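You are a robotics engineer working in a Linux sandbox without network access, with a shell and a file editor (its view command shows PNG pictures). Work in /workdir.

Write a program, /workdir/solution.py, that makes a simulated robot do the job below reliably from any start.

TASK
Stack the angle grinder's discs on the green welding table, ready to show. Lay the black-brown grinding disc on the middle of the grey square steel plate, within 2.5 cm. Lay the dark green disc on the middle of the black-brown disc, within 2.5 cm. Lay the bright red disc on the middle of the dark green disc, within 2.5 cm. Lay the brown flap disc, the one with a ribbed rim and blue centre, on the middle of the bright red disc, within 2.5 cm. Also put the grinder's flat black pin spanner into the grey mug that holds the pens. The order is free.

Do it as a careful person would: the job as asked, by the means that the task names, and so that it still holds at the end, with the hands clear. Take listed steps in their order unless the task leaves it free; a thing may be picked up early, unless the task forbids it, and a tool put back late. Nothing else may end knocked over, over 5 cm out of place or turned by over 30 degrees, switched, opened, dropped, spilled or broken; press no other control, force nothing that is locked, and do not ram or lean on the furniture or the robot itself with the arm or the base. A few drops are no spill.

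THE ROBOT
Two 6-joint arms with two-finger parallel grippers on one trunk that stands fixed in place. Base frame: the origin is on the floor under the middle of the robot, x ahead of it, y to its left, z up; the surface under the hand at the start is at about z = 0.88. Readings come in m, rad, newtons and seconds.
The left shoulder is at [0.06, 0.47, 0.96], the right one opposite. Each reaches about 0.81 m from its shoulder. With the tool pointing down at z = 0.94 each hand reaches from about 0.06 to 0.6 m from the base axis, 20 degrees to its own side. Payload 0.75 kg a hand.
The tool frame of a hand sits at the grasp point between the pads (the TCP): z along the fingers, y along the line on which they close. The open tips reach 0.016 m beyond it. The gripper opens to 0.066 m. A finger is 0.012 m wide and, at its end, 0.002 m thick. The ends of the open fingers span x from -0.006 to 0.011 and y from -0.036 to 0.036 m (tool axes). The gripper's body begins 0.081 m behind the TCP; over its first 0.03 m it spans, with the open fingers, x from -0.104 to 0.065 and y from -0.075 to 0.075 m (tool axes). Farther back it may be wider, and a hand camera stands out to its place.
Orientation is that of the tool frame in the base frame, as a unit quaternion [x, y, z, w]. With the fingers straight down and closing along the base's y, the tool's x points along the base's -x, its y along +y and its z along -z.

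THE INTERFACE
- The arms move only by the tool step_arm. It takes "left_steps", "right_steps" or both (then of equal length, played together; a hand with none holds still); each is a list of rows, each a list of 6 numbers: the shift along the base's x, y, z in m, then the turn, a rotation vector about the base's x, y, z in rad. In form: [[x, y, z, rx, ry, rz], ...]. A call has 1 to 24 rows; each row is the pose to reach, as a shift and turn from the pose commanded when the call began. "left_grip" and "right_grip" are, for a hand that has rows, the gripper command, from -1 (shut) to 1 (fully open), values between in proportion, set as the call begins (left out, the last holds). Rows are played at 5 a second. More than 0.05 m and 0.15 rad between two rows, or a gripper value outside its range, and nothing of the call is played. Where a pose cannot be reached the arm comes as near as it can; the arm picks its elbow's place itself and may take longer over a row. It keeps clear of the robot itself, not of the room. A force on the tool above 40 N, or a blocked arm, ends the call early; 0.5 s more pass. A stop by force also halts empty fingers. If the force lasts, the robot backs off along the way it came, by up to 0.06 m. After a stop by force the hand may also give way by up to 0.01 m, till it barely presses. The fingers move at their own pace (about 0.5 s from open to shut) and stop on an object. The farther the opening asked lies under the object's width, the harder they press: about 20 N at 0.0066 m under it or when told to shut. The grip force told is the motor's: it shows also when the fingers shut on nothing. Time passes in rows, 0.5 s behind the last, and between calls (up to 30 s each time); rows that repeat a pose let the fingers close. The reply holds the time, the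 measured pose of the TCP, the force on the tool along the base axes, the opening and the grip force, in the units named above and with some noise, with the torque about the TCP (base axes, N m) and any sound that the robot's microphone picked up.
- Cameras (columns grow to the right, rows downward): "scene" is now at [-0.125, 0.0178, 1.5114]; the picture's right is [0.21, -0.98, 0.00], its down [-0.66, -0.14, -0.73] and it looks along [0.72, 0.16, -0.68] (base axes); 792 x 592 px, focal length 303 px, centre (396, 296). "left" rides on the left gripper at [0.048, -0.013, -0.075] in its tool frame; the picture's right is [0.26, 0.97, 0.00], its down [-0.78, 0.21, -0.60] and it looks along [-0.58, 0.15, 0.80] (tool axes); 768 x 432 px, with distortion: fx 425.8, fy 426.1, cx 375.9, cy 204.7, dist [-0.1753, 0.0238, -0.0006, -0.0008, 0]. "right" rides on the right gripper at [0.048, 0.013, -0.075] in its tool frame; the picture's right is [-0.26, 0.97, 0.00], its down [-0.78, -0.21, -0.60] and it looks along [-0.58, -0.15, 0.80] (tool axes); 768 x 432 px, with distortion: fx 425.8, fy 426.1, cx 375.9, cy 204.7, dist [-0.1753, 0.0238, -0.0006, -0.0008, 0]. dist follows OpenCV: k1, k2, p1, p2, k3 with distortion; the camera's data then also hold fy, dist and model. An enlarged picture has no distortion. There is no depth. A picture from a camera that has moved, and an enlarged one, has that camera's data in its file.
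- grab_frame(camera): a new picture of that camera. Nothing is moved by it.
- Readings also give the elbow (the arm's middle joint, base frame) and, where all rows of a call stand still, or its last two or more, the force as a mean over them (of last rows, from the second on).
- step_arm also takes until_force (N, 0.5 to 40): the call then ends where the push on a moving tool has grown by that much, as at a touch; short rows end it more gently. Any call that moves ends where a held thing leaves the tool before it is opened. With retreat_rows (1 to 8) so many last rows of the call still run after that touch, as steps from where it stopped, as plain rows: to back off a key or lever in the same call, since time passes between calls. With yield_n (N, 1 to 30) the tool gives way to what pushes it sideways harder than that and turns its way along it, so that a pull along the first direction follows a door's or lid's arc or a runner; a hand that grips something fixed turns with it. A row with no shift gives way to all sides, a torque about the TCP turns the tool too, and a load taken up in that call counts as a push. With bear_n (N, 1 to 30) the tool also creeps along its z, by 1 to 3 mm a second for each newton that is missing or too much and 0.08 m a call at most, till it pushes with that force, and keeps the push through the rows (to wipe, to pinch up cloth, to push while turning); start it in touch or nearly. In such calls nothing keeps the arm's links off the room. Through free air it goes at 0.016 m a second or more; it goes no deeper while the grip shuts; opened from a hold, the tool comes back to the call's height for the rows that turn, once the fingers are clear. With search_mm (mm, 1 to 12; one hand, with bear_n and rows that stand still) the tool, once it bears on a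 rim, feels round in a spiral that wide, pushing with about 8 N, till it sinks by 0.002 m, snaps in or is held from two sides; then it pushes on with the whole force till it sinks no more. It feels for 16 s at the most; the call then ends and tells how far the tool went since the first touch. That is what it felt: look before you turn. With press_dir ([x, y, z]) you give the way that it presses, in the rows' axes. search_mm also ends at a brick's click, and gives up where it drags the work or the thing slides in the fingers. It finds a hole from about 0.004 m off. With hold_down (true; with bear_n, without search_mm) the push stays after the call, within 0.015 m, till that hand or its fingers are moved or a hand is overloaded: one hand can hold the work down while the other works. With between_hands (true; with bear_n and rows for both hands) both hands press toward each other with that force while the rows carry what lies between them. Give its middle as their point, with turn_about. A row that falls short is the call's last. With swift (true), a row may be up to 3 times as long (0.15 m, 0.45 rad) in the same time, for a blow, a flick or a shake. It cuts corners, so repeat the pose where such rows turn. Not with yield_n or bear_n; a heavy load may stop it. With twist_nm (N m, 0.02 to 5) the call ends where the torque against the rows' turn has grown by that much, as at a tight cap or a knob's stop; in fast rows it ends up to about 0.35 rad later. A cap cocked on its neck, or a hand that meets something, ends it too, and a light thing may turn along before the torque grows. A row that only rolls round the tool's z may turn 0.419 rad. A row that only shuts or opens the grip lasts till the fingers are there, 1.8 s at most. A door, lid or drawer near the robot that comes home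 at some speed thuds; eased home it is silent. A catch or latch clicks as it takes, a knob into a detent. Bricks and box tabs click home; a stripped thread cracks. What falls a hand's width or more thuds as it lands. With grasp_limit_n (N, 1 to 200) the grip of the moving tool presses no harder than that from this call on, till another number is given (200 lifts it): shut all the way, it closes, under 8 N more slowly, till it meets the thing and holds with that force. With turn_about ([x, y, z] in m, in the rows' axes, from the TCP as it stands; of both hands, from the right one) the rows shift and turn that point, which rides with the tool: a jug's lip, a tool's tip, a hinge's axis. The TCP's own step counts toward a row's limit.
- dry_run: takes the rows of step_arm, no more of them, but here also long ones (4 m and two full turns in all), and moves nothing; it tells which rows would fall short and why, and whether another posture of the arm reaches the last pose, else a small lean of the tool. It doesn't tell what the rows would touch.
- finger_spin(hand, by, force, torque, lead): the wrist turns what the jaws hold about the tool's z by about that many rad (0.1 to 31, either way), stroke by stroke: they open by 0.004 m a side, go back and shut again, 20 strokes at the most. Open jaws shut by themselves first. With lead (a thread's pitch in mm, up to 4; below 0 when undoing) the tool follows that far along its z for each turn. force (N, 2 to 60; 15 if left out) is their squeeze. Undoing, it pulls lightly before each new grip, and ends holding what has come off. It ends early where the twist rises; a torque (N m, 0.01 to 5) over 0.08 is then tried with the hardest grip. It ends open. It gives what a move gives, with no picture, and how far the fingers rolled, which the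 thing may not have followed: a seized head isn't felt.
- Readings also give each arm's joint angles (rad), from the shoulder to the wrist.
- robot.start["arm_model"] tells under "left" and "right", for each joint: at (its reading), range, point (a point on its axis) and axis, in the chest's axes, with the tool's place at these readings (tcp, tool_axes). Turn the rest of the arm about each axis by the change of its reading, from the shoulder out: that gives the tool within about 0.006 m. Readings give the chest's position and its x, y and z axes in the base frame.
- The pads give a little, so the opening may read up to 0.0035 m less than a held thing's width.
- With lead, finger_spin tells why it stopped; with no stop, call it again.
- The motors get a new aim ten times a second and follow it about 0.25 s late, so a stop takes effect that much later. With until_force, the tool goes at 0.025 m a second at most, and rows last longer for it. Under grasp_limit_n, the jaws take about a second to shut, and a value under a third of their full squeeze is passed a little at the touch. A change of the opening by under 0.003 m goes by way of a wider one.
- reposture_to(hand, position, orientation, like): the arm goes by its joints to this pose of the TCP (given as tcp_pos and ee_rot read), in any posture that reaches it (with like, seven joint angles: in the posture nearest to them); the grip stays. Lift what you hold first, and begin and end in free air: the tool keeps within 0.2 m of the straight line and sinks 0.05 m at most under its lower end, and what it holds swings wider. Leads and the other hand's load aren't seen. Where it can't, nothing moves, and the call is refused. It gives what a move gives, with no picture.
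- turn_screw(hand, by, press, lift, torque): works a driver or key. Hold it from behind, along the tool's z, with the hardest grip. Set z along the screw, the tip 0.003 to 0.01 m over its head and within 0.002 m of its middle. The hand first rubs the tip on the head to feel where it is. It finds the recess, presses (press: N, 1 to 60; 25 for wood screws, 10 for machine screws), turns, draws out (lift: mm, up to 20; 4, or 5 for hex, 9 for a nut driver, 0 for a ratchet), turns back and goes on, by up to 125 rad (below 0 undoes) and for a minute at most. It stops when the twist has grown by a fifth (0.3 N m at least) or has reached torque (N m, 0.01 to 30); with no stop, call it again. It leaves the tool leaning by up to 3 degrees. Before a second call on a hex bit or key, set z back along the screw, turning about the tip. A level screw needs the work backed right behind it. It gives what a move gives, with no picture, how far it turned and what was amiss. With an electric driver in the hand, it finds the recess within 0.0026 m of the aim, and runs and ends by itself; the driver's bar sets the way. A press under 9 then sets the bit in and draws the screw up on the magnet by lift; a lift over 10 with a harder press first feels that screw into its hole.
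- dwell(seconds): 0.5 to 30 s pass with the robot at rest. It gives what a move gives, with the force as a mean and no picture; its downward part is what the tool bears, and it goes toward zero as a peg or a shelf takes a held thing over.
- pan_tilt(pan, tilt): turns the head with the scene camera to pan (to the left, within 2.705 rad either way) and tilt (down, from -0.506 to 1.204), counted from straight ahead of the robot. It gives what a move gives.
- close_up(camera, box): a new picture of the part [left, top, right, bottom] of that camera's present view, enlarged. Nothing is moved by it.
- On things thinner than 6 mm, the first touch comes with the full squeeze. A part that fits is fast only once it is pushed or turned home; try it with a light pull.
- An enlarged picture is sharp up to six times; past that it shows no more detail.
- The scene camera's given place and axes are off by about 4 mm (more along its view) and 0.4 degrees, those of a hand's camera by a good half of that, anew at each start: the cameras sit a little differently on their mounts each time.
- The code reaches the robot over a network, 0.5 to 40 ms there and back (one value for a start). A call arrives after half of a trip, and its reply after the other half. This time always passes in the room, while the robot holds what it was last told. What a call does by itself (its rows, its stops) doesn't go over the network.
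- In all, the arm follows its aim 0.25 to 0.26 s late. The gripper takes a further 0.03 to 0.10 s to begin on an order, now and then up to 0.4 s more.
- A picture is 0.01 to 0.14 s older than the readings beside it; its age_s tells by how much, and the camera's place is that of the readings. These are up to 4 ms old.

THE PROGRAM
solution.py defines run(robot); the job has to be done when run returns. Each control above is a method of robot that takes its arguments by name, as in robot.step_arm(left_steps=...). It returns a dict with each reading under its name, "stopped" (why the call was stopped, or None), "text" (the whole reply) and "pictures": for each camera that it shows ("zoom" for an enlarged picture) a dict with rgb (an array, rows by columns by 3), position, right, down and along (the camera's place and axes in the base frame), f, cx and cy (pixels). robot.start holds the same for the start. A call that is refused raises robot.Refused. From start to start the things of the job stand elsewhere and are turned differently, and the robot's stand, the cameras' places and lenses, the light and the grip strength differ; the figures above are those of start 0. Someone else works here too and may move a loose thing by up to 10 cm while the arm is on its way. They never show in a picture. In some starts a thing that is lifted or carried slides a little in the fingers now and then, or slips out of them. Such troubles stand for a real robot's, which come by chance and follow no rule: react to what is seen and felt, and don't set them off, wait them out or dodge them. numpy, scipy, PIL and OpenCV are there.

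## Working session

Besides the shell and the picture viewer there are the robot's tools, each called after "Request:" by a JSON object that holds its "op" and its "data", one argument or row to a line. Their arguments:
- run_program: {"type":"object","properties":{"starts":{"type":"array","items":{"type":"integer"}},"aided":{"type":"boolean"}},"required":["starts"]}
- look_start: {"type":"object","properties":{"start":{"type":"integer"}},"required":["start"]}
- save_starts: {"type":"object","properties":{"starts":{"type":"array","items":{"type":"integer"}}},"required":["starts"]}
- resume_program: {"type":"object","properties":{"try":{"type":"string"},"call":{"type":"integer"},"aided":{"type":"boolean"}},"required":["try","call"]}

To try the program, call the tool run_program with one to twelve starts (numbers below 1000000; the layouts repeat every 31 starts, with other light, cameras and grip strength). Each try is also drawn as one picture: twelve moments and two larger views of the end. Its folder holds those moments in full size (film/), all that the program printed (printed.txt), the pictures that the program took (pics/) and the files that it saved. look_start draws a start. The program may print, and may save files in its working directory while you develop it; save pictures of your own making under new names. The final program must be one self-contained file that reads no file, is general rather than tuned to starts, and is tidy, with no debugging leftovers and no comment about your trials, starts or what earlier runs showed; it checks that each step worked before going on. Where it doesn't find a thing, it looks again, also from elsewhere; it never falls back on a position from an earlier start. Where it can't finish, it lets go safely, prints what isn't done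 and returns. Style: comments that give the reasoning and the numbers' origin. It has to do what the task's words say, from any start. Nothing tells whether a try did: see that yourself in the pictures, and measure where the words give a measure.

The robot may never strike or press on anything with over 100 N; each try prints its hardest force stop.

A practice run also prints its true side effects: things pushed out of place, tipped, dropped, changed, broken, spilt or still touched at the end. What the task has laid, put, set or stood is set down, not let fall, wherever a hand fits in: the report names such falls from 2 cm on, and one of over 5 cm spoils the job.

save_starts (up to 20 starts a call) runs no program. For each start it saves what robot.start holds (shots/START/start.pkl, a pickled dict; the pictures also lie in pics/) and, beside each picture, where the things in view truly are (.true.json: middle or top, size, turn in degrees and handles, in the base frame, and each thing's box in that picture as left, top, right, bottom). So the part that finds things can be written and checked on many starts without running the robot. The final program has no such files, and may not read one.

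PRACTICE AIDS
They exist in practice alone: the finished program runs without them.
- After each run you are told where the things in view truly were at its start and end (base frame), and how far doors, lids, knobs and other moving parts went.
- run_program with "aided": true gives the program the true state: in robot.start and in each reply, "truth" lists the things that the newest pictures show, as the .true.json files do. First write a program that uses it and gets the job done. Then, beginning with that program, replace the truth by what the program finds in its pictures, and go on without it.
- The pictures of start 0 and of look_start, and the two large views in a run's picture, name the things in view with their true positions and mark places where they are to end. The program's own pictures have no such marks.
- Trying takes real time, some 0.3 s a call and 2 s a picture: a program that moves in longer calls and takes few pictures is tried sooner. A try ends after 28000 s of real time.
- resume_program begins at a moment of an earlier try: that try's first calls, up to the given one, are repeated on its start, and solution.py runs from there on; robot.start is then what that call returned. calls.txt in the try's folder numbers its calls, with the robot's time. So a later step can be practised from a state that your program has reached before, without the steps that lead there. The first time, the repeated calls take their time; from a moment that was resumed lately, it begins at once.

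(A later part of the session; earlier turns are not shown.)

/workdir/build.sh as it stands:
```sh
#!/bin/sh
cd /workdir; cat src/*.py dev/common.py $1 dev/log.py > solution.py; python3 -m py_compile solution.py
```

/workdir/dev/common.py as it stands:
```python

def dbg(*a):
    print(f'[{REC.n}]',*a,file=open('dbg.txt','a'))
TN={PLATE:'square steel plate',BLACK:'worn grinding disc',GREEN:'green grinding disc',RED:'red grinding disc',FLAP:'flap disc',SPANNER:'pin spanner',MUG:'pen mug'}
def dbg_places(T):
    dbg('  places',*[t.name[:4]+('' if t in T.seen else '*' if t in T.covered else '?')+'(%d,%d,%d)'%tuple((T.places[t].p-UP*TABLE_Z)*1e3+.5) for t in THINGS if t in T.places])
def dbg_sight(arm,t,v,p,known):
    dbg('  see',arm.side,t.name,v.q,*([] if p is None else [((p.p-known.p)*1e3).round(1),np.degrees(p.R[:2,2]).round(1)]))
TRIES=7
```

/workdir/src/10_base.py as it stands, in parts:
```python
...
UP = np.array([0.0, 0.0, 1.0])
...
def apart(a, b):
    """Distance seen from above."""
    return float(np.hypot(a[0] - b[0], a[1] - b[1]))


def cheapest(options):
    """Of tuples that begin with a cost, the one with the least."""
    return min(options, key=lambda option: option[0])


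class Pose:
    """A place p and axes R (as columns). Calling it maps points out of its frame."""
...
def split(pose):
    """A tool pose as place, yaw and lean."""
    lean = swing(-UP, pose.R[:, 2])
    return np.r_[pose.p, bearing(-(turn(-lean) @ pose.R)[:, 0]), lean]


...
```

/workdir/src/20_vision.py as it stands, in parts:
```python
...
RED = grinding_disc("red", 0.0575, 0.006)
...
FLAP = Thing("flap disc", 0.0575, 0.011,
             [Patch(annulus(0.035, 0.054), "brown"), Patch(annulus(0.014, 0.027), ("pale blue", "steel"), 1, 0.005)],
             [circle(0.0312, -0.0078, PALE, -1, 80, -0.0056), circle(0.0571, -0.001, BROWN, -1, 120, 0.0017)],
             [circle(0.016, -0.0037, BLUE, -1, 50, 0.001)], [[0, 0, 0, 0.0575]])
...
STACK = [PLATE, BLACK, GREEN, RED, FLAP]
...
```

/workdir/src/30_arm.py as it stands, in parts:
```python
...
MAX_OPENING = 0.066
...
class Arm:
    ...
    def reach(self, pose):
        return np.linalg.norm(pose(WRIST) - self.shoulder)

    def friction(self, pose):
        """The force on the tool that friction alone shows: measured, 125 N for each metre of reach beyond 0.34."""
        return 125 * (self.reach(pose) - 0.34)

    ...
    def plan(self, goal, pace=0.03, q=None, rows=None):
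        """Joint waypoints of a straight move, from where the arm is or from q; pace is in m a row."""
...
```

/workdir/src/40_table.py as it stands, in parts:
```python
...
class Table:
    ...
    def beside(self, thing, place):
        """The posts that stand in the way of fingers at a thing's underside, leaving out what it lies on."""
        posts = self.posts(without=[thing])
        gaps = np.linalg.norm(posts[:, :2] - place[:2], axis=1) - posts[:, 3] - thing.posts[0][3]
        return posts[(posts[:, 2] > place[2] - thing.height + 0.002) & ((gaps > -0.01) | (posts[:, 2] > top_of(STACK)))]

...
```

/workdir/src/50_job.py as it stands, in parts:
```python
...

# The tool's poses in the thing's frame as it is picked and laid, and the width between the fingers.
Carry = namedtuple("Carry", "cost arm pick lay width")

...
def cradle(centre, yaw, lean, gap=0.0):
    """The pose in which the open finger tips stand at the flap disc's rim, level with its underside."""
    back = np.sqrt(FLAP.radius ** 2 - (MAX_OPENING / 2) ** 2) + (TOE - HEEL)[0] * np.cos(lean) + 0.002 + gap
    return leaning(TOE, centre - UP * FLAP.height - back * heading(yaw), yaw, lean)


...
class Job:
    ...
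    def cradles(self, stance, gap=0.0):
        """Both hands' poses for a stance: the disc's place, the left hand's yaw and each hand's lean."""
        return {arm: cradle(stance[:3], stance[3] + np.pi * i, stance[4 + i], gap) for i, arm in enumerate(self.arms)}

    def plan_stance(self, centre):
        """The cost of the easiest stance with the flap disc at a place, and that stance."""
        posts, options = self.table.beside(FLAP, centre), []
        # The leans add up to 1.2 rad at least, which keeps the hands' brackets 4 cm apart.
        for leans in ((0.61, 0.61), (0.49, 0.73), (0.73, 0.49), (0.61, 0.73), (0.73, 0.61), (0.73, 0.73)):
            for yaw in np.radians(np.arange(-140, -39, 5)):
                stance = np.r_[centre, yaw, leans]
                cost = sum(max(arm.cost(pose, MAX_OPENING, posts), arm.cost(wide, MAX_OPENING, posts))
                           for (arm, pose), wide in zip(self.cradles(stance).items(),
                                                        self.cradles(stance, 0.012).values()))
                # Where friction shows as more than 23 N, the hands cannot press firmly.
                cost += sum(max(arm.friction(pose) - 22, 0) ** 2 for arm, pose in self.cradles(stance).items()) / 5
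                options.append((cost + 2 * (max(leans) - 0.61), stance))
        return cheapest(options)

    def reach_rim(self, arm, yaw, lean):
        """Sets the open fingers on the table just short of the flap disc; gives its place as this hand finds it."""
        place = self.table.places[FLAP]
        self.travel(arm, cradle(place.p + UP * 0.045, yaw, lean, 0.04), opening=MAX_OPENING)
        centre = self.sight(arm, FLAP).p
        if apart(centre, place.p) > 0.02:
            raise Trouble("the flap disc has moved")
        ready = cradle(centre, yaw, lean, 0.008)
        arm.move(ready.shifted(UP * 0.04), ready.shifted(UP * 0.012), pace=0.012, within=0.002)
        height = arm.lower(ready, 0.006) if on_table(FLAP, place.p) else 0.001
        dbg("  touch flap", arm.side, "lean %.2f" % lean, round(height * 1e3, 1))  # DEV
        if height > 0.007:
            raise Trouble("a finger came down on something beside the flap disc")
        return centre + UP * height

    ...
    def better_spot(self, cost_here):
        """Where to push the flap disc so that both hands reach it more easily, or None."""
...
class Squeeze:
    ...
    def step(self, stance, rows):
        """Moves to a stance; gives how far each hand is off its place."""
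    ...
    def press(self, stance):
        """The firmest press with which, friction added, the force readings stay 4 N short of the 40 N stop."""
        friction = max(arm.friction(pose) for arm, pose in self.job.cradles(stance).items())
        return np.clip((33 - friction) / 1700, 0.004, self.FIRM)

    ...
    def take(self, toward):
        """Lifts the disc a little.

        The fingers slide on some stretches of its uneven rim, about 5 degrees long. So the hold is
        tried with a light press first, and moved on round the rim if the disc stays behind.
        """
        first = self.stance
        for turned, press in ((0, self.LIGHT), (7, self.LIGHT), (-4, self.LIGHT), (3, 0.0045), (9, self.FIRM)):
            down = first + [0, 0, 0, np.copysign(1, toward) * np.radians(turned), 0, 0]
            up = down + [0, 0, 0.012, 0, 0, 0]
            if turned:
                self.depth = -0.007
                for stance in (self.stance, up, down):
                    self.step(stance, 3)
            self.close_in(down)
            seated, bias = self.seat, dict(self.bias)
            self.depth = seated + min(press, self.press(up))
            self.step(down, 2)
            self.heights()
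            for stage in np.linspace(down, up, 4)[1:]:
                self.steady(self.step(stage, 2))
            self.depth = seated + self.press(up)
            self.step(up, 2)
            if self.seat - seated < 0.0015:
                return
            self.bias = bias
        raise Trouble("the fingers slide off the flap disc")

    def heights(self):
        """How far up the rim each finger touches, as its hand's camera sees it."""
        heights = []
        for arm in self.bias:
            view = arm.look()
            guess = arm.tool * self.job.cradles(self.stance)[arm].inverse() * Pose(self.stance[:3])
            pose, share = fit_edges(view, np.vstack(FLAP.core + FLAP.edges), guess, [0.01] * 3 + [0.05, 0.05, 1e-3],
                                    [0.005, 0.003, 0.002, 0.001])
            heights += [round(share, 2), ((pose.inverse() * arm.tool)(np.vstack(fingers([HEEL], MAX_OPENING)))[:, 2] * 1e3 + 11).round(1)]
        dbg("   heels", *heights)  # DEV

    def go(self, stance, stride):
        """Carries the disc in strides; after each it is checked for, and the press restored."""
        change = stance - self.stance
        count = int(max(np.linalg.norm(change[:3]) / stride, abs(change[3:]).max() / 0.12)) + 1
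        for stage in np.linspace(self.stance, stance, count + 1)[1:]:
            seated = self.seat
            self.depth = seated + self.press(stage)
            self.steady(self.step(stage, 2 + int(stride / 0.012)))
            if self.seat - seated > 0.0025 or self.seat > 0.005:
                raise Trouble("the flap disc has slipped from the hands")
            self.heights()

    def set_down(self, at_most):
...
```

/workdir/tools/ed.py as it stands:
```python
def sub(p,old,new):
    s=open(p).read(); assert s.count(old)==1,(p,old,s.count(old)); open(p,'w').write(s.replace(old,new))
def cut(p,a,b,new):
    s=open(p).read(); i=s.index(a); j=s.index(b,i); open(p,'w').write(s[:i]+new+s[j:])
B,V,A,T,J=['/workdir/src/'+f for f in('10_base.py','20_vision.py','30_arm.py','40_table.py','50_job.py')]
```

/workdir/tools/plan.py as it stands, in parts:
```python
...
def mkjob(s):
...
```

```bash
cd /workdir && cat > /tmp/e.py <<'EOF'
exec(open('/workdir/tools/ed.py').read())
cut(J,'''        posts, options = self.table.beside(FLAP, centre), []
        # The leans add up''','''    def reach_rim(''','''        posts, options = self.table.beside(FLAP, centre), []

        def cost(arm, yaw, lean):
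            close, wide = cradle(centre, yaw, lean), cradle(centre, yaw, lean, 0.012)
            # Where friction shows as more than 25 N, the hands cannot press firmly.
            return (max(arm.cost(close, MAX_OPENING, posts), arm.cost(wide, MAX_OPENING, posts))
                    + max(arm.friction(close) - 25, 0) ** 2 / 3 + CRADLE_LEANS[lean])

        for yaw in np.radians(np.arange(-140, -39, 5)):
            left, right = ({lean: cost(arm, yaw + np.pi * i, lean) for lean in CRADLE_LEANS}
                           for i, arm in enumerate(self.arms))
            # Leans that add up to 1.07 rad keep the hands' brackets apart.
            options += [(left[a] + right[b], np.r_[centre, yaw, a, b]) for a, b in product(left, right) if a + b > 1.07]
        return cheapest(options)

''')
sub(J,'''
# The tool's poses in the thing's frame as it is picked''','''# The same for the open hands that hold the flap disc between them. Past 0.6 rad they touch its rim
# so high up that it creeps out from between them.
CRADLE_LEANS = {0.48: 0.2, 0.54: 0.0, 0.6: 0.1, 0.66: 1.2, 0.73: 3.5}

# The tool's poses in the thing's frame as it is picked''')
sub(J,'(33 - friction) / 1700','(35 - friction) / 1700')
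EOF
python3 /tmp/e.py && ./build.sh && cat tools/lib.py | head -30 && cat > /tmp/p2.py <<'EOF'
import sys; sys.argv=sys.argv[:1]
src=open('/workdir/tools/plan.py').read().split("if __name__")[0]; exec(src)
for s in range(20):
    j=mkjob(s); T=j.table
    if set(STACK)-set(T.places): continue
    for u,d in zip(STACK,STACK[1:4]): T.places[d]=Pose(T.places[u].p+UP*d.height)
    t0=time.time()
    a,b=j.plan_stance(T.places[FLAP].p),j.plan_stance(T.places[RED].p+UP*.011)
    def d(a): return '%.1f yaw %d l %.2f %.2f r %s'%(a[0],np.degrees(a[1][3]),*a[1][4:],[int(1e3*arm.reach(p)) for arm,p in j.cradles(a[1]).items()])
    sp=j.better_spot(a[0]) if a[0]>3 else None
    print(s,T.places[FLAP].p[:2].round(2),d(a),'|',T.places[RED].p[:2].round(2),d(b),'|',sp is not None and (sp[:2],d(j.plan_stance(sp))),'%.0fs'%(time.time()-t0))
EOF
python3 /tmp/p2.py
```

```text
import sys,pickle,glob,json,os
exec(''.join(open(f).read() for f in sorted(glob.glob('/workdir/src/*.py'))))
np.set_printoptions(suppress=True,precision=4,linewidth=170,legacy='1.25')
class Fake:
    def __init__(s,st): s.start=st
def load(run):
    L=pickle.load(open(f'/workdir/runs/{run}/log.pkl','rb'))
    for c,p in L[0][2]['pictures'].items(): p['rgb']=np.zeros((4,4,3))
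    return L
def pic(run,n,cam=None):
    f=glob.glob(f'/workdir/runs/{run}/pics/{n:03d}_{cam or "*"}.png')[0]
    p=json.load(open(f[:-4]+'.json')); p['rgb']=cv2.imread(f)[...,::-1]; return p
def save(f,im): cv2.imwrite(f,np.clip(im,0,255).astype(np.uint8)[...,::-1] if im.ndim==3 else np.clip(im,0,255).astype(np.uint8))
def picmap(run):
    """call number -> picture file"""
    L=load(run); fs=[f for f in sorted(glob.glob(f'/workdir/runs/{run}/pics/*.png'),key=lambda f:int(os.path.basename(f).split('_')[0])) if not os.path.basename(f).startswith('000')]
    ns=[k['n'] for n,k,r in L if n in('grab_frame','close_up')]
    return dict(zip(ns,fs))
def look(run,n,L=None):
    L=L or load(run); f=picmap(run)[n]
    p=[list(r['pictures'].values())[0] for nm,k,r in L if k.get('n')==n and nm in('grab_frame','close_up')][0]
    p=dict(p,rgb=cv2.imread(f)[...,::-1]); paints=[]; cam=f.split('_')[-1]
    for m,g in list((m,g) for m,g in picmap(run).items() if m<n and g.endswith(cam))[:5]: develop(dict(p,rgb=cv2.imread(g)[...,::-1]),paints)
    v=develop(p,paints)
    for nm,k,r in L:
        if nm=='mark:look' and k['n']==n:
            v.pose=Pose(*k['pose']); v.mount=Pose(*k['mount']); v.free=np.unpackbits(k['free']).reshape(v.free.shape).astype(np.float32)
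    return v
0 [0.31 0.11] 0.5 yaw -85 l 0.54 0.54 r [329, 506] | [ 0.44 -0.  ] 0.9 yaw -90 l 0.54 0.54 r [511, 508] | False 0s
1 [0.31 0.15] 0.9 yaw -100 l 0.54 0.60 r [339, 509] | [ 0.43 -0.01] 0.7 yaw -90 l 0.54 0.54 r [504, 494] | False 0s
2 [0.38 0.18] 5.2 yaw -115 l 0.54 0.66 r [433, 551] | [0.42 0.  ] 0.7 yaw -90 l 0.54 0.54 r [490, 493] | (array([0.28, 0.12]), '0.4 yaw -85 l 0.54 0.54 r [300, 501]') 4s
3 [0.36 0.1 ] 0.7 yaw -95 l 0.54 0.54 r [398, 508] | [ 0.44 -0.07] 1.4 yaw -80 l 0.60 0.54 r [523, 494] | False 0s
4 [0.33 0.13] 0.9 yaw -105 l 0.54 0.60 r [380, 500] | [ 0.43 -0.01] 0.7 yaw -90 l 0.54 0.54 r [503, 495] | False 0s
5 [0.32 0.16] 1.3 yaw -105 l 0.54 0.60 r [358, 521] | [ 0.43 -0.01] 0.7 yaw -90 l 0.54 0.54 r [504, 494] | False 0s
6 [0.35 0.22] 10.6 yaw -110 l 0.54 0.73 r [374, 562] | [0.43 0.05] 0.9 yaw -100 l 0.54 0.60 r [498, 503] | (array([0.3, 0.1]), '0.5 yaw -85 l 0.54 0.54 r [326, 493]') 4s
7 [0.38 0.15] 2.6 yaw -125 l 0.54 0.60 r [464, 535] | [0.43 0.01] 0.7 yaw -95 l 0.54 0.54 r [506, 499] | False 0s
8 [0.28 0.14] 0.6 yaw -95 l 0.54 0.54 r [313, 505] | [ 0.43 -0.01] 0.7 yaw -90 l 0.54 0.54 r [504, 494] | False 0s
9 [0.27 0.03] 0.3 yaw -85 l 0.54 0.54 r [360, 421] | [0.4  0.04] 0.7 yaw -90 l 0.54 0.54 r [452, 505] | False 0s
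10 [0.36 0.18] 3.2 yaw -110 l 0.54 0.60 r [394, 547] | [0.48 0.04] 2.8 yaw -100 l 0.60 0.60 r [533, 534] | (array([0.36, 0.08]), '0.6 yaw -90 l 0.54 0.54 r [392, 502]') 3s
11 [0.39 0.04] 0.9 yaw -80 l 0.54 0.60 r [420, 511] | [ 0.43 -0.11] 2.2 yaw -70 l 0.60 0.48 r [533, 495] | False 0s
12 [0.34 0.17] 2.4 yaw -110 l 0.54 0.60 r [383, 540] | [0.48 0.08] 4.0 yaw -105 l 0.60 0.60 r [531, 547] | False 0s
13 [0.43 0.13] 2.6 yaw -115 l 0.54 0.60 r [488, 541] | [ 0.47 -0.03] 2.1 yaw -85 l 0.60 0.60 r [532, 518] | False 0s
14 [0.42 0.15] 3.7 yaw -115 l 0.54 0.66 r [472, 541] | [ 0.48 -0.01] 2.4 yaw -90 l 0.60 0.60 r [533, 525] | (array([0.32, 0.1 ]), '0.5 yaw -85 l 0.54 0.54 r [340, 504]') 4s
15 [0.38 0.14] 2.1 yaw -125 l 0.54 0.60 r [469, 528] | [ 0.41 -0.02] 0.7 yaw -90 l 0.54 0.54 r [500, 469] | False 0s
16 [0.44 0.24] inf yaw -140 l 0.48 0.60 r [524, 653] | [0.49 0.01] 3.8 yaw -95 l 0.60 0.54 r [543, 540] | (array([0.32, 0.1 ]), '0.5 yaw -85 l 0.54 0.54 r [340, 504]') 4s
17 [0.37 0.19] 6.1 yaw -115 l 0.54 0.66 r [417, 555] | [ 0.44 -0.02] 0.8 yaw -85 l 0.54 0.54 r [509, 507] | (array([0.28, 0.12]), '0.4 yaw -85 l 0.54 0.54 r [300, 500]') 4s
18 [0.3  0.15] 0.9 yaw -95 l 0.54 0.60 r [316, 513] | [ 0.43 -0.01] 0.7 yaw -90 l 0.54 0.54 r [504, 494] | False 0s
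19 [0.36 0.12] 1.4 yaw -119 l 0.54 0.54 r [448, 510] | [ 0.43 -0.01] 0.7 yaw -90 l 0.54 0.54 r [503, 495] | False 0s
```

```bash
cd /workdir && cat > /tmp/e.py <<'EOF'
exec(open('/workdir/tools/ed.py').read())
s=open(J).read()
i=s.index('    def heights(self):'); j=s.index('    def go(self')
body=s[i:j]
open(J,'w').write(s[:i]+s[j:])
import textwrap
open('/workdir/dev/common.py','a').write(textwrap.dedent(body).replace('def heights','def dbg_heights'))
sub(J,'''            self.step(down, 2)
            self.heights()
''','''            self.step(down, 2)
''')
sub(J,'''slipped from the hands")
            self.heights()
''','''slipped from the hands")
        dbg_heights(self)  # DEV
''')
sub('/workdir/dev/common.py','TRIES=7\n','')
EOF
python3 /tmp/e.py && ./build.sh
```

```text
(no output)
```

Request:
{"op": "run_program", "data": {
  "starts": [11,16,13,17,10,7,15,5,43,45,31,19]
}}

```text
start 11: the program ran to its end; ended at 404 s after 272 calls; force stops 0; side effects: none; picture: runs/027_start11/film.png
truly, at the start (base frame, m): worn grinding disc middle [0.328, 0.249, 0.882], turned 88.0 degrees; square steel plate middle [0.43, -0.107, 0.883], turned -90.0 degrees; green grinding disc middle [0.32, -0.15, 0.882], turned -90.0 degrees; red grinding disc middle [0.42, -0.33, 0.883], turned -94.0 degrees; flap disc middle [0.394, 0.044, 0.885], turned -70.0 degrees; pin spanner middle [0.381, -0.23, 0.881], turned -90.0 degrees; pen mug middle [0.565, -0.343, 0.931], turned -90.0 degrees; blue paint pen middle [0.544, -0.305, 0.955], turned -85.0 degrees; green paint pen middle [0.557, -0.309, 0.95], turned -85.0 degrees; yellow paint pen middle [0.569, -0.342, 0.95], turned -85.0 degrees; grinder plug middle [0.584, 0.719, 0.911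], turned 148.0 degrees
truly, at the end (base frame, m): worn grinding disc middle [0.432, -0.106, 0.888], turned 42.0 degrees; square steel plate middle [0.43, -0.107, 0.883], turned -90.0 degrees; green grinding disc middle [0.435, -0.106, 0.893], turned -106.0 degrees; red grinding disc middle [0.435, -0.105, 0.899], turned -65.0 degrees; flap disc middle [0.438, -0.106, 0.907], turned -64.0 degrees; pin spanner middle [0.537, -0.337, 0.949], turned 110.0 degrees; pen mug middle [0.565, -0.343, 0.931], turned -90.0 degrees; blue paint pen middle [0.544, -0.305, 0.955], turned -85.0 degrees; yellow paint pen middle [0.569, -0.342, 0.95], turned -85.0 degrees; green paint pen middle [0.557, -0.309, 0.95], turned -85.0 degrees; fan speed dial middle [0.453, 0.762, 0.842], turned to 0.0 degrees (shut 0.0, open 270.0); grinder plug middle [0.584, 0.719, 0.911], turned 148.0 degrees
truly, parts that move: fan speed dial turns from 0 (shut) to 270 (open) degrees: 0 at the start, 0 to 0 on the way, 0 at the end; fan switch turns from 0 (shut) to 46 (open) degrees: -0 at the start, -0 to -0 on the way, -0 at the end; gun trigger slides from 0 (shut) to 5 (open) mm: -0 at the start, -0 to -0 on the way, -0 at the end; earth clamp lever turns from 0 (shut) to 22 (open) degrees: -0 at the start, -0 to -0 on the way, -0 at the end; wire speed dial turns from 0 (shut) to 270 (open) degrees: 135 at the start, 135 to 135 on the way, 135 at the end; volts dial turns from 0 (shut) to 270 (open) degrees: 0 at the start, 0 to 0 on the way, 0 at the end
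Done: the four discs are stacked on the plate and the pin spanner stands in the mug.

start 16: the program ran to its end; ended at 454 s after 257 calls; force stops 0; side effects: none; picture: runs/027_start16/film.png
truly, at the start (base frame, m): worn grinding disc middle [0.338, 0.425, 0.882], turned -110.0 degrees; square steel plate middle [0.489, 0.011, 0.883], turned -170.0 degrees; green grinding disc middle [0.349, 0.064, 0.882], turned -94.0 degrees; red grinding disc middle [0.453, -0.304, 0.883], turned 101.0 degrees; flap disc middle [0.438, 0.237, 0.885], turned -19.0 degrees; pin spanner middle [0.431, -0.08, 0.881], turned -90.0 degrees; pen mug middle [0.615, -0.193, 0.931], turned -90.0 degrees; blue paint pen middle [0.594, -0.155, 0.955], turned -85.0 degrees; green paint pen middle [0.607, -0.159, 0.95], turned -85.0 degrees; yellow paint pen middle [0.619, -0.192, 0.95], turned -85.0 degrees
truly, at the end (base frame, m): worn grinding disc middle [0.489, 0.012, 0.888], turned -126.0 degrees; square steel plate middle [0.489, 0.011, 0.883], turned -170.0 degrees; green grinding disc middle [0.489, 0.012, 0.893], turned -81.0 degrees; red grinding disc middle [0.49, 0.011, 0.899], turned 115.0 degrees; flap disc middle [0.49, 0.014, 0.907], turned -32.0 degrees; pin spanner middle [0.584, -0.255, 0.886], turned 29.0 degrees; pen mug middle [0.615, -0.193, 0.931], turned -90.0 degrees
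truly, parts that move: gun trigger slides from 0 (shut) to 5 (open) mm: -0 at the start, -0 to -0 on the way, -0 at the end; earth clamp lever turns from 0 (shut) to 22 (open) degrees: -0 at the start, -0 to -0 on the way, -0 at the end; wire speed dial turns from 0 (shut) to 270 (open) degrees: 135 at the start, 135 to 135 on the way, 135 at the end; volts dial turns from 0 (shut) to 270 (open) degrees: 0 at the start, 0 to 0 on the way, 0 at the end
Not done: the pin spanner was not seen in the mug.

start 13: the program ran to its end; ended at 301 s after 205 calls; force stops 0; side effects: none; picture: runs/027_start13/film.png
truly, at the start (base frame, m): worn grinding disc middle [0.454, 0.342, 0.882], turned 92.0 degrees; square steel plate middle [0.472, -0.033, 0.883], turned -4.0 degrees; green grinding disc middle [0.329, -0.036, 0.882], turned 75.0 degrees; red grinding disc middle [0.344, -0.376, 0.883], turned -128.0 degrees; flap disc middle [0.426, 0.13, 0.885], turned -88.0 degrees; pin spanner middle [0.431, -0.18, 0.881], turned -90.0 degrees; pen mug middle [0.615, -0.293, 0.931], turned -90.0 degrees; blue paint pen middle [0.594, -0.255, 0.955], turned -85.0 degrees; green paint pen middle [0.607, -0.259, 0.95], turned -85.0 degrees; yellow paint pen middle [0.619, -0.293, 0.95], turned -85.0 degrees
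truly, at the end (base frame, m): worn grinding disc middle [0.471, -0.032, 0.888], turned 77.0 degrees; square steel plate middle [0.472, -0.033, 0.883], turned -4.0 degrees; green grinding disc middle [0.472, -0.034, 0.893], turned 47.0 degrees; red grinding disc middle [0.475, -0.034, 0.899], turned -114.0 degrees; flap disc middle [0.477, -0.035, 0.907], turned -52.0 degrees; pin spanner middle [0.589, -0.29, 0.949], turned 122.0 degrees; pen mug middle [0.615, -0.293, 0.931], turned -90.0 degrees
truly, parts that move: gun trigger slides from 0 (shut) to 5 (open) mm: -0 at the start, -0 to -0 on the way, -0 at the end; earth clamp lever turns from 0 (shut) to 22 (open) degrees: -0 at the start, -0 to -0 on the way, -0 at the end; wire speed dial turns from 0 (shut) to 270 (open) degrees: 135 at the start, 135 to 135 on the way, 135 at the end; fan speed dial turns from 0 (shut) to 270 (open) degrees: 0 at the start, 0 to 0 on the way, 0 at the end; volts dial turns from 0 (shut) to 270 (open) degrees: 0 at the start, 0 to 0 on the way, 0 at the end
Done: the four discs are stacked on the plate and the pin spanner stands in the mug.

start 17: the program ran to its end; ended at 369 s after 226 calls; force stops 0; side effects: none; picture: runs/027_start17/film.png
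truly, at the start (base frame, m): worn grinding disc middle [0.386, 0.356, 0.882], turned -73.0 degrees; square steel plate middle [0.441, -0.019, 0.883], turned -176.0 degrees; green grinding disc middle [0.281, -0.044, 0.882], turned -2.0 degrees; red grinding disc middle [0.377, -0.393, 0.883], turned 159.0 degrees; flap disc middle [0.372, 0.19, 0.885], turned 144.0 degrees; pin spanner middle [0.381, -0.13, 0.881], turned -90.0 degrees; pen mug middle [0.565, -0.243, 0.931], turned -90.0 degrees; blue paint pen middle [0.544, -0.205, 0.955], turned -85.0 degrees; green paint pen middle [0.557, -0.209, 0.95], turned -85.0 degrees; yellow paint pen middle [0.569, -0.243, 0.95], turned -85.0 degrees; gun hose middle [0.631, 0.084, 0.928]; earth lead middle [0.607, 0.123, 0.892]
truly, at the end (base frame, m): worn grinding disc middle [0.44, -0.017, 0.888], turned -88.0 degrees; square steel plate middle [0.441, -0.019, 0.883], turned -176.0 degrees; green grinding disc middle [0.439, -0.017, 0.893], turned -30.0 degrees; red grinding disc middle [0.438, -0.019, 0.899], turned 174.0 degrees; flap disc middle [0.438, -0.019, 0.907], turned 134.0 degrees; pin spanner middle [0.537, -0.235, 0.949], turned 106.0 degrees; pen mug middle [0.565, -0.243, 0.931], turned -90.0 degrees; yellow paint pen middle [0.569, -0.243, 0.95], turned -85.0 degrees
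truly, parts that move: gun trigger slides from 0 (shut) to 5 (open) mm: -0 at the start, -0 to -0 on the way, -0 at the end; earth clamp lever turns from 0 (shut) to 22 (open) degrees: -0 at the start, -0 to -0 on the way, -0 at the end; wire speed dial turns from 0 (shut) to 270 (open) degrees: 135 at the start, 135 to 135 on the way, 135 at the end; volts dial turns from 0 (shut) to 270 (open) degrees: 0 at the start, 0 to 0 on the way, 0 at the end
Done: the four discs are stacked on the plate and the pin spanner stands in the mug.

start 10: the program ran to its end; ended at 381 s after 242 calls; force stops 0; side effects: none; picture: runs/027_start10/film.png
truly, at the start (base frame, m): worn grinding disc middle [0.345, 0.372, 0.882], turned -72.0 degrees; square steel plate middle [0.48, 0.043, 0.883], turned -90.0 degrees; green grinding disc middle [0.348, 0.014, 0.882], turned -81.0 degrees; red grinding disc middle [0.381, -0.384, 0.883], turned 141.0 degrees; flap disc middle [0.356, 0.175, 0.885], turned 100.0 degrees; pin spanner middle [0.431, -0.08, 0.881], turned -90.0 degrees; pen mug middle [0.615, -0.193, 0.931], turned -90.0 degrees; blue paint pen middle [0.594, -0.155, 0.955], turned -85.0 degrees; green paint pen middle [0.607, -0.159, 0.95], turned -85.0 degrees; yellow paint pen middle [0.619, -0.192, 0.95], turned -85.0 degrees
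truly, at the end (base frame, m): worn grinding disc middle [0.481, 0.042, 0.888], turned -87.0 degrees; square steel plate middle [0.48, 0.042, 0.883], turned -90.0 degrees; green grinding disc middle [0.48, 0.037, 0.893], turned -83.0 degrees; red grinding disc middle [0.481, 0.032, 0.899], turned -162.0 degrees; flap disc middle [0.484, 0.033, 0.907], turned 97.0 degrees; pin spanner middle [0.588, -0.189, 0.949], turned 116.0 degrees; pen mug middle [0.615, -0.193, 0.931], turned -90.0 degrees
truly, parts that move: gun trigger slides from 0 (shut) to 5 (open) mm: -0 at the start, -0 to -0 on the way, -0 at the end; earth clamp lever turns from 0 (shut) to 22 (open) degrees: -0 at the start, -0 to -0 on the way, -0 at the end; wire speed dial turns from 0 (shut) to 270 (open) degrees: 135 at the start, 135 to 135 on the way, 135 at the end; volts dial turns from 0 (shut) to 270 (open) degrees: 0 at the start, 0 to 0 on the way, 0 at the end
Done: the four discs are stacked on the plate and the pin spanner stands in the mug.

start 7: the program ran to its end; ended at 314 s after 212 calls; force stops 0; side effects: none; picture: runs/027_start7/film.png
truly, at the start (base frame, m): worn grinding disc middle [0.347, 0.296, 0.882], turned 176.0 degrees; square steel plate middle [0.434, 0.011, 0.883], turned 69.0 degrees; green grinding disc middle [0.283, 0.001, 0.882], turned -112.0 degrees; red grinding disc middle [0.345, -0.408, 0.883], turned -151.0 degrees; flap disc middle [0.378, 0.149, 0.885], turned 94.0 degrees; pin spanner middle [0.381, -0.13, 0.881], turned -90.0 degrees; pen mug middle [0.565, -0.243, 0.931], turned -90.0 degrees; blue paint pen middle [0.544, -0.205, 0.955], turned -85.0 degrees; green paint pen middle [0.557, -0.209,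 0.95], turned -85.0 degrees; yellow paint pen middle [0.569, -0.243, 0.95], turned -85.0 degrees; welder cord middle [0.622, 0.302, 0.905]
truly, at the end (base frame, m): worn grinding disc middle [0.434, 0.008, 0.888], turned 129.0 degrees; square steel plate middle [0.434, 0.011, 0.883], turned 69.0 degrees; green grinding disc middle [0.436, 0.006, 0.893], turned -82.0 degrees; red grinding disc middle [0.437, 0.005, 0.899], turned -135.0 degrees; flap disc middle [0.439, 0.005, 0.907], turned 119.0 degrees; pin spanner middle [0.539, -0.239, 0.949], turned 125.0 degrees; pen mug middle [0.565, -0.243, 0.931], turned -90.0 degrees; yellow paint pen middle [0.569, -0.243, 0.95], turned -85.0 degrees; blue paint pen middle [0.544, -0.205, 0.955], turned -85.0 degrees; green paint pen middle [0.557, -0.209, 0.95], turned -85.0 degrees
truly, parts that move: gun trigger slides from 0 (shut) to 5 (open) mm: -0 at the start, -0 to -0 on the way, -0 at the end; earth clamp lever turns from 0 (shut) to 22 (open) degrees: -0 at the start, -0 to -0 on the way, -0 at the end; wire speed dial turns from 0 (shut) to 270 (open) degrees: 135 at the start, 135 to 135 on the way, 135 at the end; volts dial turns from 0 (shut) to 270 (open) degrees: 0 at the start, 0 to 0 on the way, 0 at the end
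Done: the four discs are stacked on the plate and the pin spanner stands in the mug.

start 15: the program ran to its end; ended at 378 s after 247 calls; force stops 0; side effects: none; picture: runs/027_start15/film.png
truly, at the start (base frame, m): worn grinding disc middle [0.389, 0.334, 0.882], turned -154.0 degrees; square steel plate middle [0.41, -0.025, 0.883], turned -92.0 degrees; green grinding disc middle [0.281, -0.043, 0.882], turned -86.0 degrees; red grinding disc middle [0.438, -0.228, 0.883], turned -94.0 degrees; flap disc middle [0.379, 0.14, 0.885], turned 109.0 degrees; pin spanner middle [0.381, -0.13, 0.881], turned -90.0 degrees; pen mug middle [0.565, -0.243, 0.931], turned -90.0 degrees; blue paint pen middle [0.544, -0.205, 0.955], turned -85.0 degrees; green paint pen middle [0.557, -0.209, 0.95], turned -85.0 degrees; yellow paint pen middle [0.569, -0.243, 0.95], turned -85.0 degrees; welder cord middle [0.622, 0.302, 0.905]
truly, at the end (base frame, m): worn grinding disc middle [0.411, -0.026, 0.888], turned 160.0 degrees; square steel plate middle [0.41, -0.025, 0.883], turned -92.0 degrees; green grinding disc middle [0.414, -0.025, 0.893], turned -117.0 degrees; red grinding disc middle [0.414, -0.024, 0.899], turned -49.0 degrees; flap disc middle [0.416, -0.024, 0.907], turned 138.0 degrees; pin spanner middle [0.536, -0.234, 0.949], turned 106.0 degrees; pen mug middle [0.565, -0.243, 0.931], turned -90.0 degrees; yellow paint pen middle [0.569, -0.243, 0.95], turned -85.0 degrees
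truly, parts that move: gun trigger slides from 0 (shut) to 5 (open) mm: -0 at the start, -0 to -0 on the way, -0 at the end; earth clamp lever turns from 0 (shut) to 22 (open) degrees: -0 at the start, -0 to -0 on the way, -0 at the end; wire speed dial turns from 0 (shut) to 270 (open) degrees: 135 at the start, 135 to 135 on the way, 135 at the end; volts dial turns from 0 (shut) to 270 (open) degrees: 0 at the start, 0 to 0 on the way, 0 at the end
Done: the four discs are stacked on the plate and the pin spanner stands in the mug.

start 5: the program ran to its end; ended at 311 s after 200 calls; force stops 0; side effects: none; picture: runs/027_start5/film.png
truly, at the start (base frame, m): worn grinding disc middle [0.364, 0.307, 0.882], turned -93.0 degrees; square steel plate middle [0.43, -0.008, 0.883], turned -90.0 degrees; green grinding disc middle [0.297, 0.009, 0.882], turned -12.0 degrees; red grinding disc middle [0.308, -0.425, 0.883], turned -4.0 degrees; flap disc middle [0.322, 0.159, 0.885], turned -178.0 degrees; pin spanner middle [0.381, -0.13, 0.881], turned -90.0 degrees; pen mug middle [0.565, -0.243, 0.931], turned -90.0 degrees; blue paint pen middle [0.544, -0.205, 0.955], turned -85.0 degrees; green paint pen middle [0.557, -0.209, 0.95], turned -85.0 degrees; yellow paint pen middle [0.569, -0.243, 0.95], turned -85.0 degrees; welder cord middle [0.622, 0.302, 0.905]
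truly, at the end (base frame, m): worn grinding disc middle [0.428, -0.012, 0.888], turned -140.0 degrees; square steel plate middle [0.43, -0.008, 0.883], turned -90.0 degrees; green grinding disc middle [0.428, -0.012, 0.893], turned -12.0 degrees; red grinding disc middle [0.425, -0.01, 0.899], turned -13.0 degrees; flap disc middle [0.425, -0.01, 0.907], turned -162.0 degrees; pin spanner middle [0.536, -0.234, 0.949], turned 106.0 degrees; pen mug middle [0.565, -0.243, 0.931], turned -90.0 degrees; yellow paint pen middle [0.569, -0.243, 0.95], turned -85.0 degrees; blue paint pen middle [0.544, -0.205, 0.955], turned -85.0 degrees
truly, parts that move: gun trigger slides from 0 (shut) to 5 (open) mm: -0 at the start, -0 to -0 on the way, -0 at the end; earth clamp lever turns from 0 (shut) to 22 (open) degrees: -0 at the start, -0 to -0 on the way, -0 at the end; wire speed dial turns from 0 (shut) to 270 (open) degrees: 135 at the start, 135 to 135 on the way, 135 at the end; volts dial turns from 0 (shut) to 270 (open) degrees: 0 at the start, 0 to 0 on the way, 0 at the end
Done: the four discs are stacked on the plate and the pin spanner stands in the mug.

start 43: the program ran to its end; ended at 228 s after 118 calls; force stops 0; side effects: none; picture: runs/027_start43/film.png
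truly, at the start (base frame, m): worn grinding disc middle [0.345, 0.315, 0.882], turned -90.0 degrees; square steel plate middle [0.479, 0.076, 0.883], turned 175.0 degrees; green grinding disc middle [0.352, 0.024, 0.882], turned 178.0 degrees; red grinding disc middle [0.434, -0.334, 0.883], turned -63.0 degrees; flap disc middle [0.342, 0.173, 0.885], turned -3.0 degrees; pin spanner middle [0.431, -0.08, 0.881], turned -90.0 degrees; pen mug middle [0.615, -0.193, 0.931], turned -90.0 degrees; blue paint pen middle [0.594, -0.155, 0.955], turned -85.0 degrees; green paint pen middle [0.607, -0.159, 0.95], turned -85.0 degrees; yellow paint pen middle [0.619, -0.193, 0.95], turned -85.0 degrees
truly, at the end (base frame, m): worn grinding disc middle [0.345, 0.315, 0.882], turned -90.0 degrees; square steel plate middle [0.479, 0.076, 0.883], turned 175.0 degrees; green grinding disc middle [0.352, 0.024, 0.882], turned 178.0 degrees; red grinding disc middle [0.434, -0.334, 0.883], turned -63.0 degrees; flap disc middle [0.342, 0.173, 0.885], turned -3.0 degrees; pin spanner middle [0.588, -0.187, 0.949], turned 111.0 degrees; pen mug middle [0.615, -0.193, 0.931], turned -90.0 degrees
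truly, parts that move: gun trigger slides from 0 (shut) to 5 (open) mm: -0 at the start, -0 to -0 on the way, -0 at the end; earth clamp lever turns from 0 (shut) to 22 (open) degrees: -0 at the start, -0 to -0 on the way, -0 at the end; wire speed dial turns from 0 (shut) to 270 (open) degrees: 135 at the start, 135 to 135 on the way, 135 at the end; volts dial turns from 0 (shut) to 270 (open) degrees: 0 at the start, 0 to 0 on the way, 0 at the end
Not done: the black-brown disc is not in its place in the stack.
Not done: the dark green disc is not in its place in the stack.
Not done: the red disc is not in its place in the stack.
Not done: the flap disc is not in its place in the stack.

start 45: the program ran to its end; ended at 423 s after 275 calls; force stops 0; side effects: none; picture: runs/027_start45/film.png
truly, at the start (base frame, m): worn grinding disc middle [0.358, 0.325, 0.882], turned -45.0 degrees; square steel plate middle [0.48, -0.008, 0.883], turned -90.0 degrees; green grinding disc middle [0.327, -0.038, 0.882], turned -5.0 degrees; red grinding disc middle [0.461, -0.343, 0.883], turned -6.0 degrees; flap disc middle [0.417, 0.149, 0.885], turned -4.0 degrees; pin spanner middle [0.431, -0.13, 0.881], turned -90.0 degrees; pen mug middle [0.615, -0.243, 0.931], turned -90.0 degrees; blue paint pen middle [0.594, -0.205, 0.955], turned -85.0 degrees; green paint pen middle [0.607, -0.209, 0.95], turned -85.0 degrees; yellow paint pen middle [0.619, -0.243, 0.95], turned -85.0 degrees
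truly, at the end (base frame, m): worn grinding disc middle [0.475, -0.004, 0.888], turned -48.0 degrees; square steel plate middle [0.48, -0.008, 0.883], turned -90.0 degrees; green grinding disc middle [0.476, -0.004, 0.893], turned -30.0 degrees; red grinding disc middle [0.478, -0.004, 0.899], turned 8.0 degrees; flap disc middle [0.482, -0.003, 0.907], turned 0.0 degrees; pin spanner middle [0.587, -0.236, 0.949], turned 108.0 degrees; pen mug middle [0.614, -0.243, 0.931], turned -90.0 degrees
truly, parts that move: gun trigger slides from 0 (shut) to 5 (open) mm: -0 at the start, -0 to -0 on the way, -0 at the end; earth clamp lever turns from 0 (shut) to 22 (open) degrees: -0 at the start, -0 to -0 on the way, -0 at the end; wire speed dial turns from 0 (shut) to 270 (open) degrees: 135 at the start, 135 to 135 on the way, 135 at the end; volts dial turns from 0 (shut) to 270 (open) degrees: 0 at the start, 0 to 0 on the way, 0 at the end
Done: the four discs are stacked on the plate and the pin spanner stands in the mug.

start 31: the program ran to its end; ended at 459 s after 273 calls; force stops 0; side effects: none; picture: runs/027_start31/film.png
truly, at the start (base frame, m): worn grinding disc middle [0.375, 0.391, 0.882], turned 13.0 degrees; square steel plate middle [0.444, -0.003, 0.883], turned -90.0 degrees; green grinding disc middle [0.32, -0.05, 0.882], turned -90.0 degrees; red grinding disc middle [0.369, -0.281, 0.883], turned -18.0 degrees; flap disc middle [0.311, 0.108, 0.885], turned 80.0 degrees; pin spanner middle [0.381, -0.13, 0.881], turned -90.0 degrees; pen mug middle [0.565, -0.243, 0.931], turned -90.0 degrees; blue paint pen middle [0.544, -0.205, 0.955], turned -85.0 degrees; green paint pen middle [0.557, -0.209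, 0.95], turned -85.0 degrees; yellow paint pen middle [0.569, -0.243, 0.95], turned -85.0 degrees; gun hose middle [0.631, 0.084, 0.928]; earth lead middle [0.607, 0.123, 0.892]
truly, at the end (base frame, m): worn grinding disc middle [0.442, -0.004, 0.888], turned 0.0 degrees; square steel plate middle [0.444, -0.003, 0.883], turned -90.0 degrees; green grinding disc middle [0.442, -0.007, 0.893], turned -122.0 degrees; red grinding disc middle [0.439, -0.003, 0.899], turned -14.0 degrees; flap disc middle [0.44, -0.003, 0.907], turned 76.0 degrees; pin spanner middle [0.517, -0.197, 0.901], turned 70.0 degrees; pen mug middle [0.565, -0.243, 0.931], turned -90.0 degrees; yellow paint pen middle [0.569, -0.242, 0.95], turned -85.0 degrees; blue paint pen middle [0.545, -0.205, 0.955], turned -85.0 degrees
truly, parts that move: gun trigger slides from 0 (shut) to 5 (open) mm: -0 at the start, -0 to -0 on the way, -0 at the end; earth clamp lever turns from 0 (shut) to 22 (open) degrees: -0 at the start, -0 to -0 on the way, -0 at the end; wire speed dial turns from 0 (shut) to 270 (open) degrees: 135 at the start, 135 to 135 on the way, 135 at the end; volts dial turns from 0 (shut) to 270 (open) degrees: 0 at the start, 0 to 0 on the way, 0 at the end
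Not done: the pin spanner was not seen in the mug.

start 19: the program ran to its end; ended at 362 s after 246 calls; force stops 0; side effects: none; picture: runs/027_start19/film.png
truly, at the start (base frame, m): worn grinding disc middle [0.294, 0.288, 0.882], turned -179.0 degrees; square steel plate middle [0.43, -0.007, 0.883], turned -90.0 degrees; green grinding disc middle [0.298, -0.026, 0.882], turned 103.0 degrees; red grinding disc middle [0.363, -0.267, 0.883], turned -88.0 degrees; flap disc middle [0.359, 0.118, 0.885], turned 88.0 degrees; pin spanner middle [0.381, -0.13, 0.881], turned -90.0 degrees; pen mug middle [0.565, -0.243, 0.931], turned -90.0 degrees; blue paint pen middle [0.544, -0.205, 0.955], turned -85.0 degrees; green paint pen middle [0.557, -0.209, 0.95], turned -85.0 degrees; yellow paint pen middle [0.569, -0.242, 0.95], turned -85.0 degrees; welder cord middle [0.622, 0.302, 0.905]
truly, at the end (base frame, m): worn grinding disc middle [0.438, -0.012, 0.888], turned -178.0 degrees; square steel plate middle [0.431, -0.007, 0.883], turned -90.0 degrees; green grinding disc middle [0.429, -0.015, 0.893], turned 63.0 degrees; red grinding disc middle [0.432, -0.014, 0.899], turned -87.0 degrees; flap disc middle [0.434, -0.016, 0.907], turned 111.0 degrees; pin spanner middle [0.538, -0.235, 0.949], turned 114.0 degrees; pen mug middle [0.565, -0.243, 0.931], turned -90.0 degrees; yellow paint pen middle [0.569, -0.242, 0.95], turned -85.0 degrees; blue paint pen middle [0.544, -0.205, 0.955], turned -85.0 degrees
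truly, parts that move: gun trigger slides from 0 (shut) to 5 (open) mm: -0 at the start, -0 to -0 on the way, -0 at the end; earth clamp lever turns from 0 (shut) to 22 (open) degrees: -0 at the start, -0 to -0 on the way, -0 at the end; wire speed dial turns from 0 (shut) to 270 (open) degrees: 135 at the start, 135 to 135 on the way, 135 at the end; volts dial turns from 0 (shut) to 270 (open) degrees: 0 at the start, 0 to 0 on the way, 0 at the end
Done: the four discs are stacked on the plate and the pin spanner stands in the mug.
```

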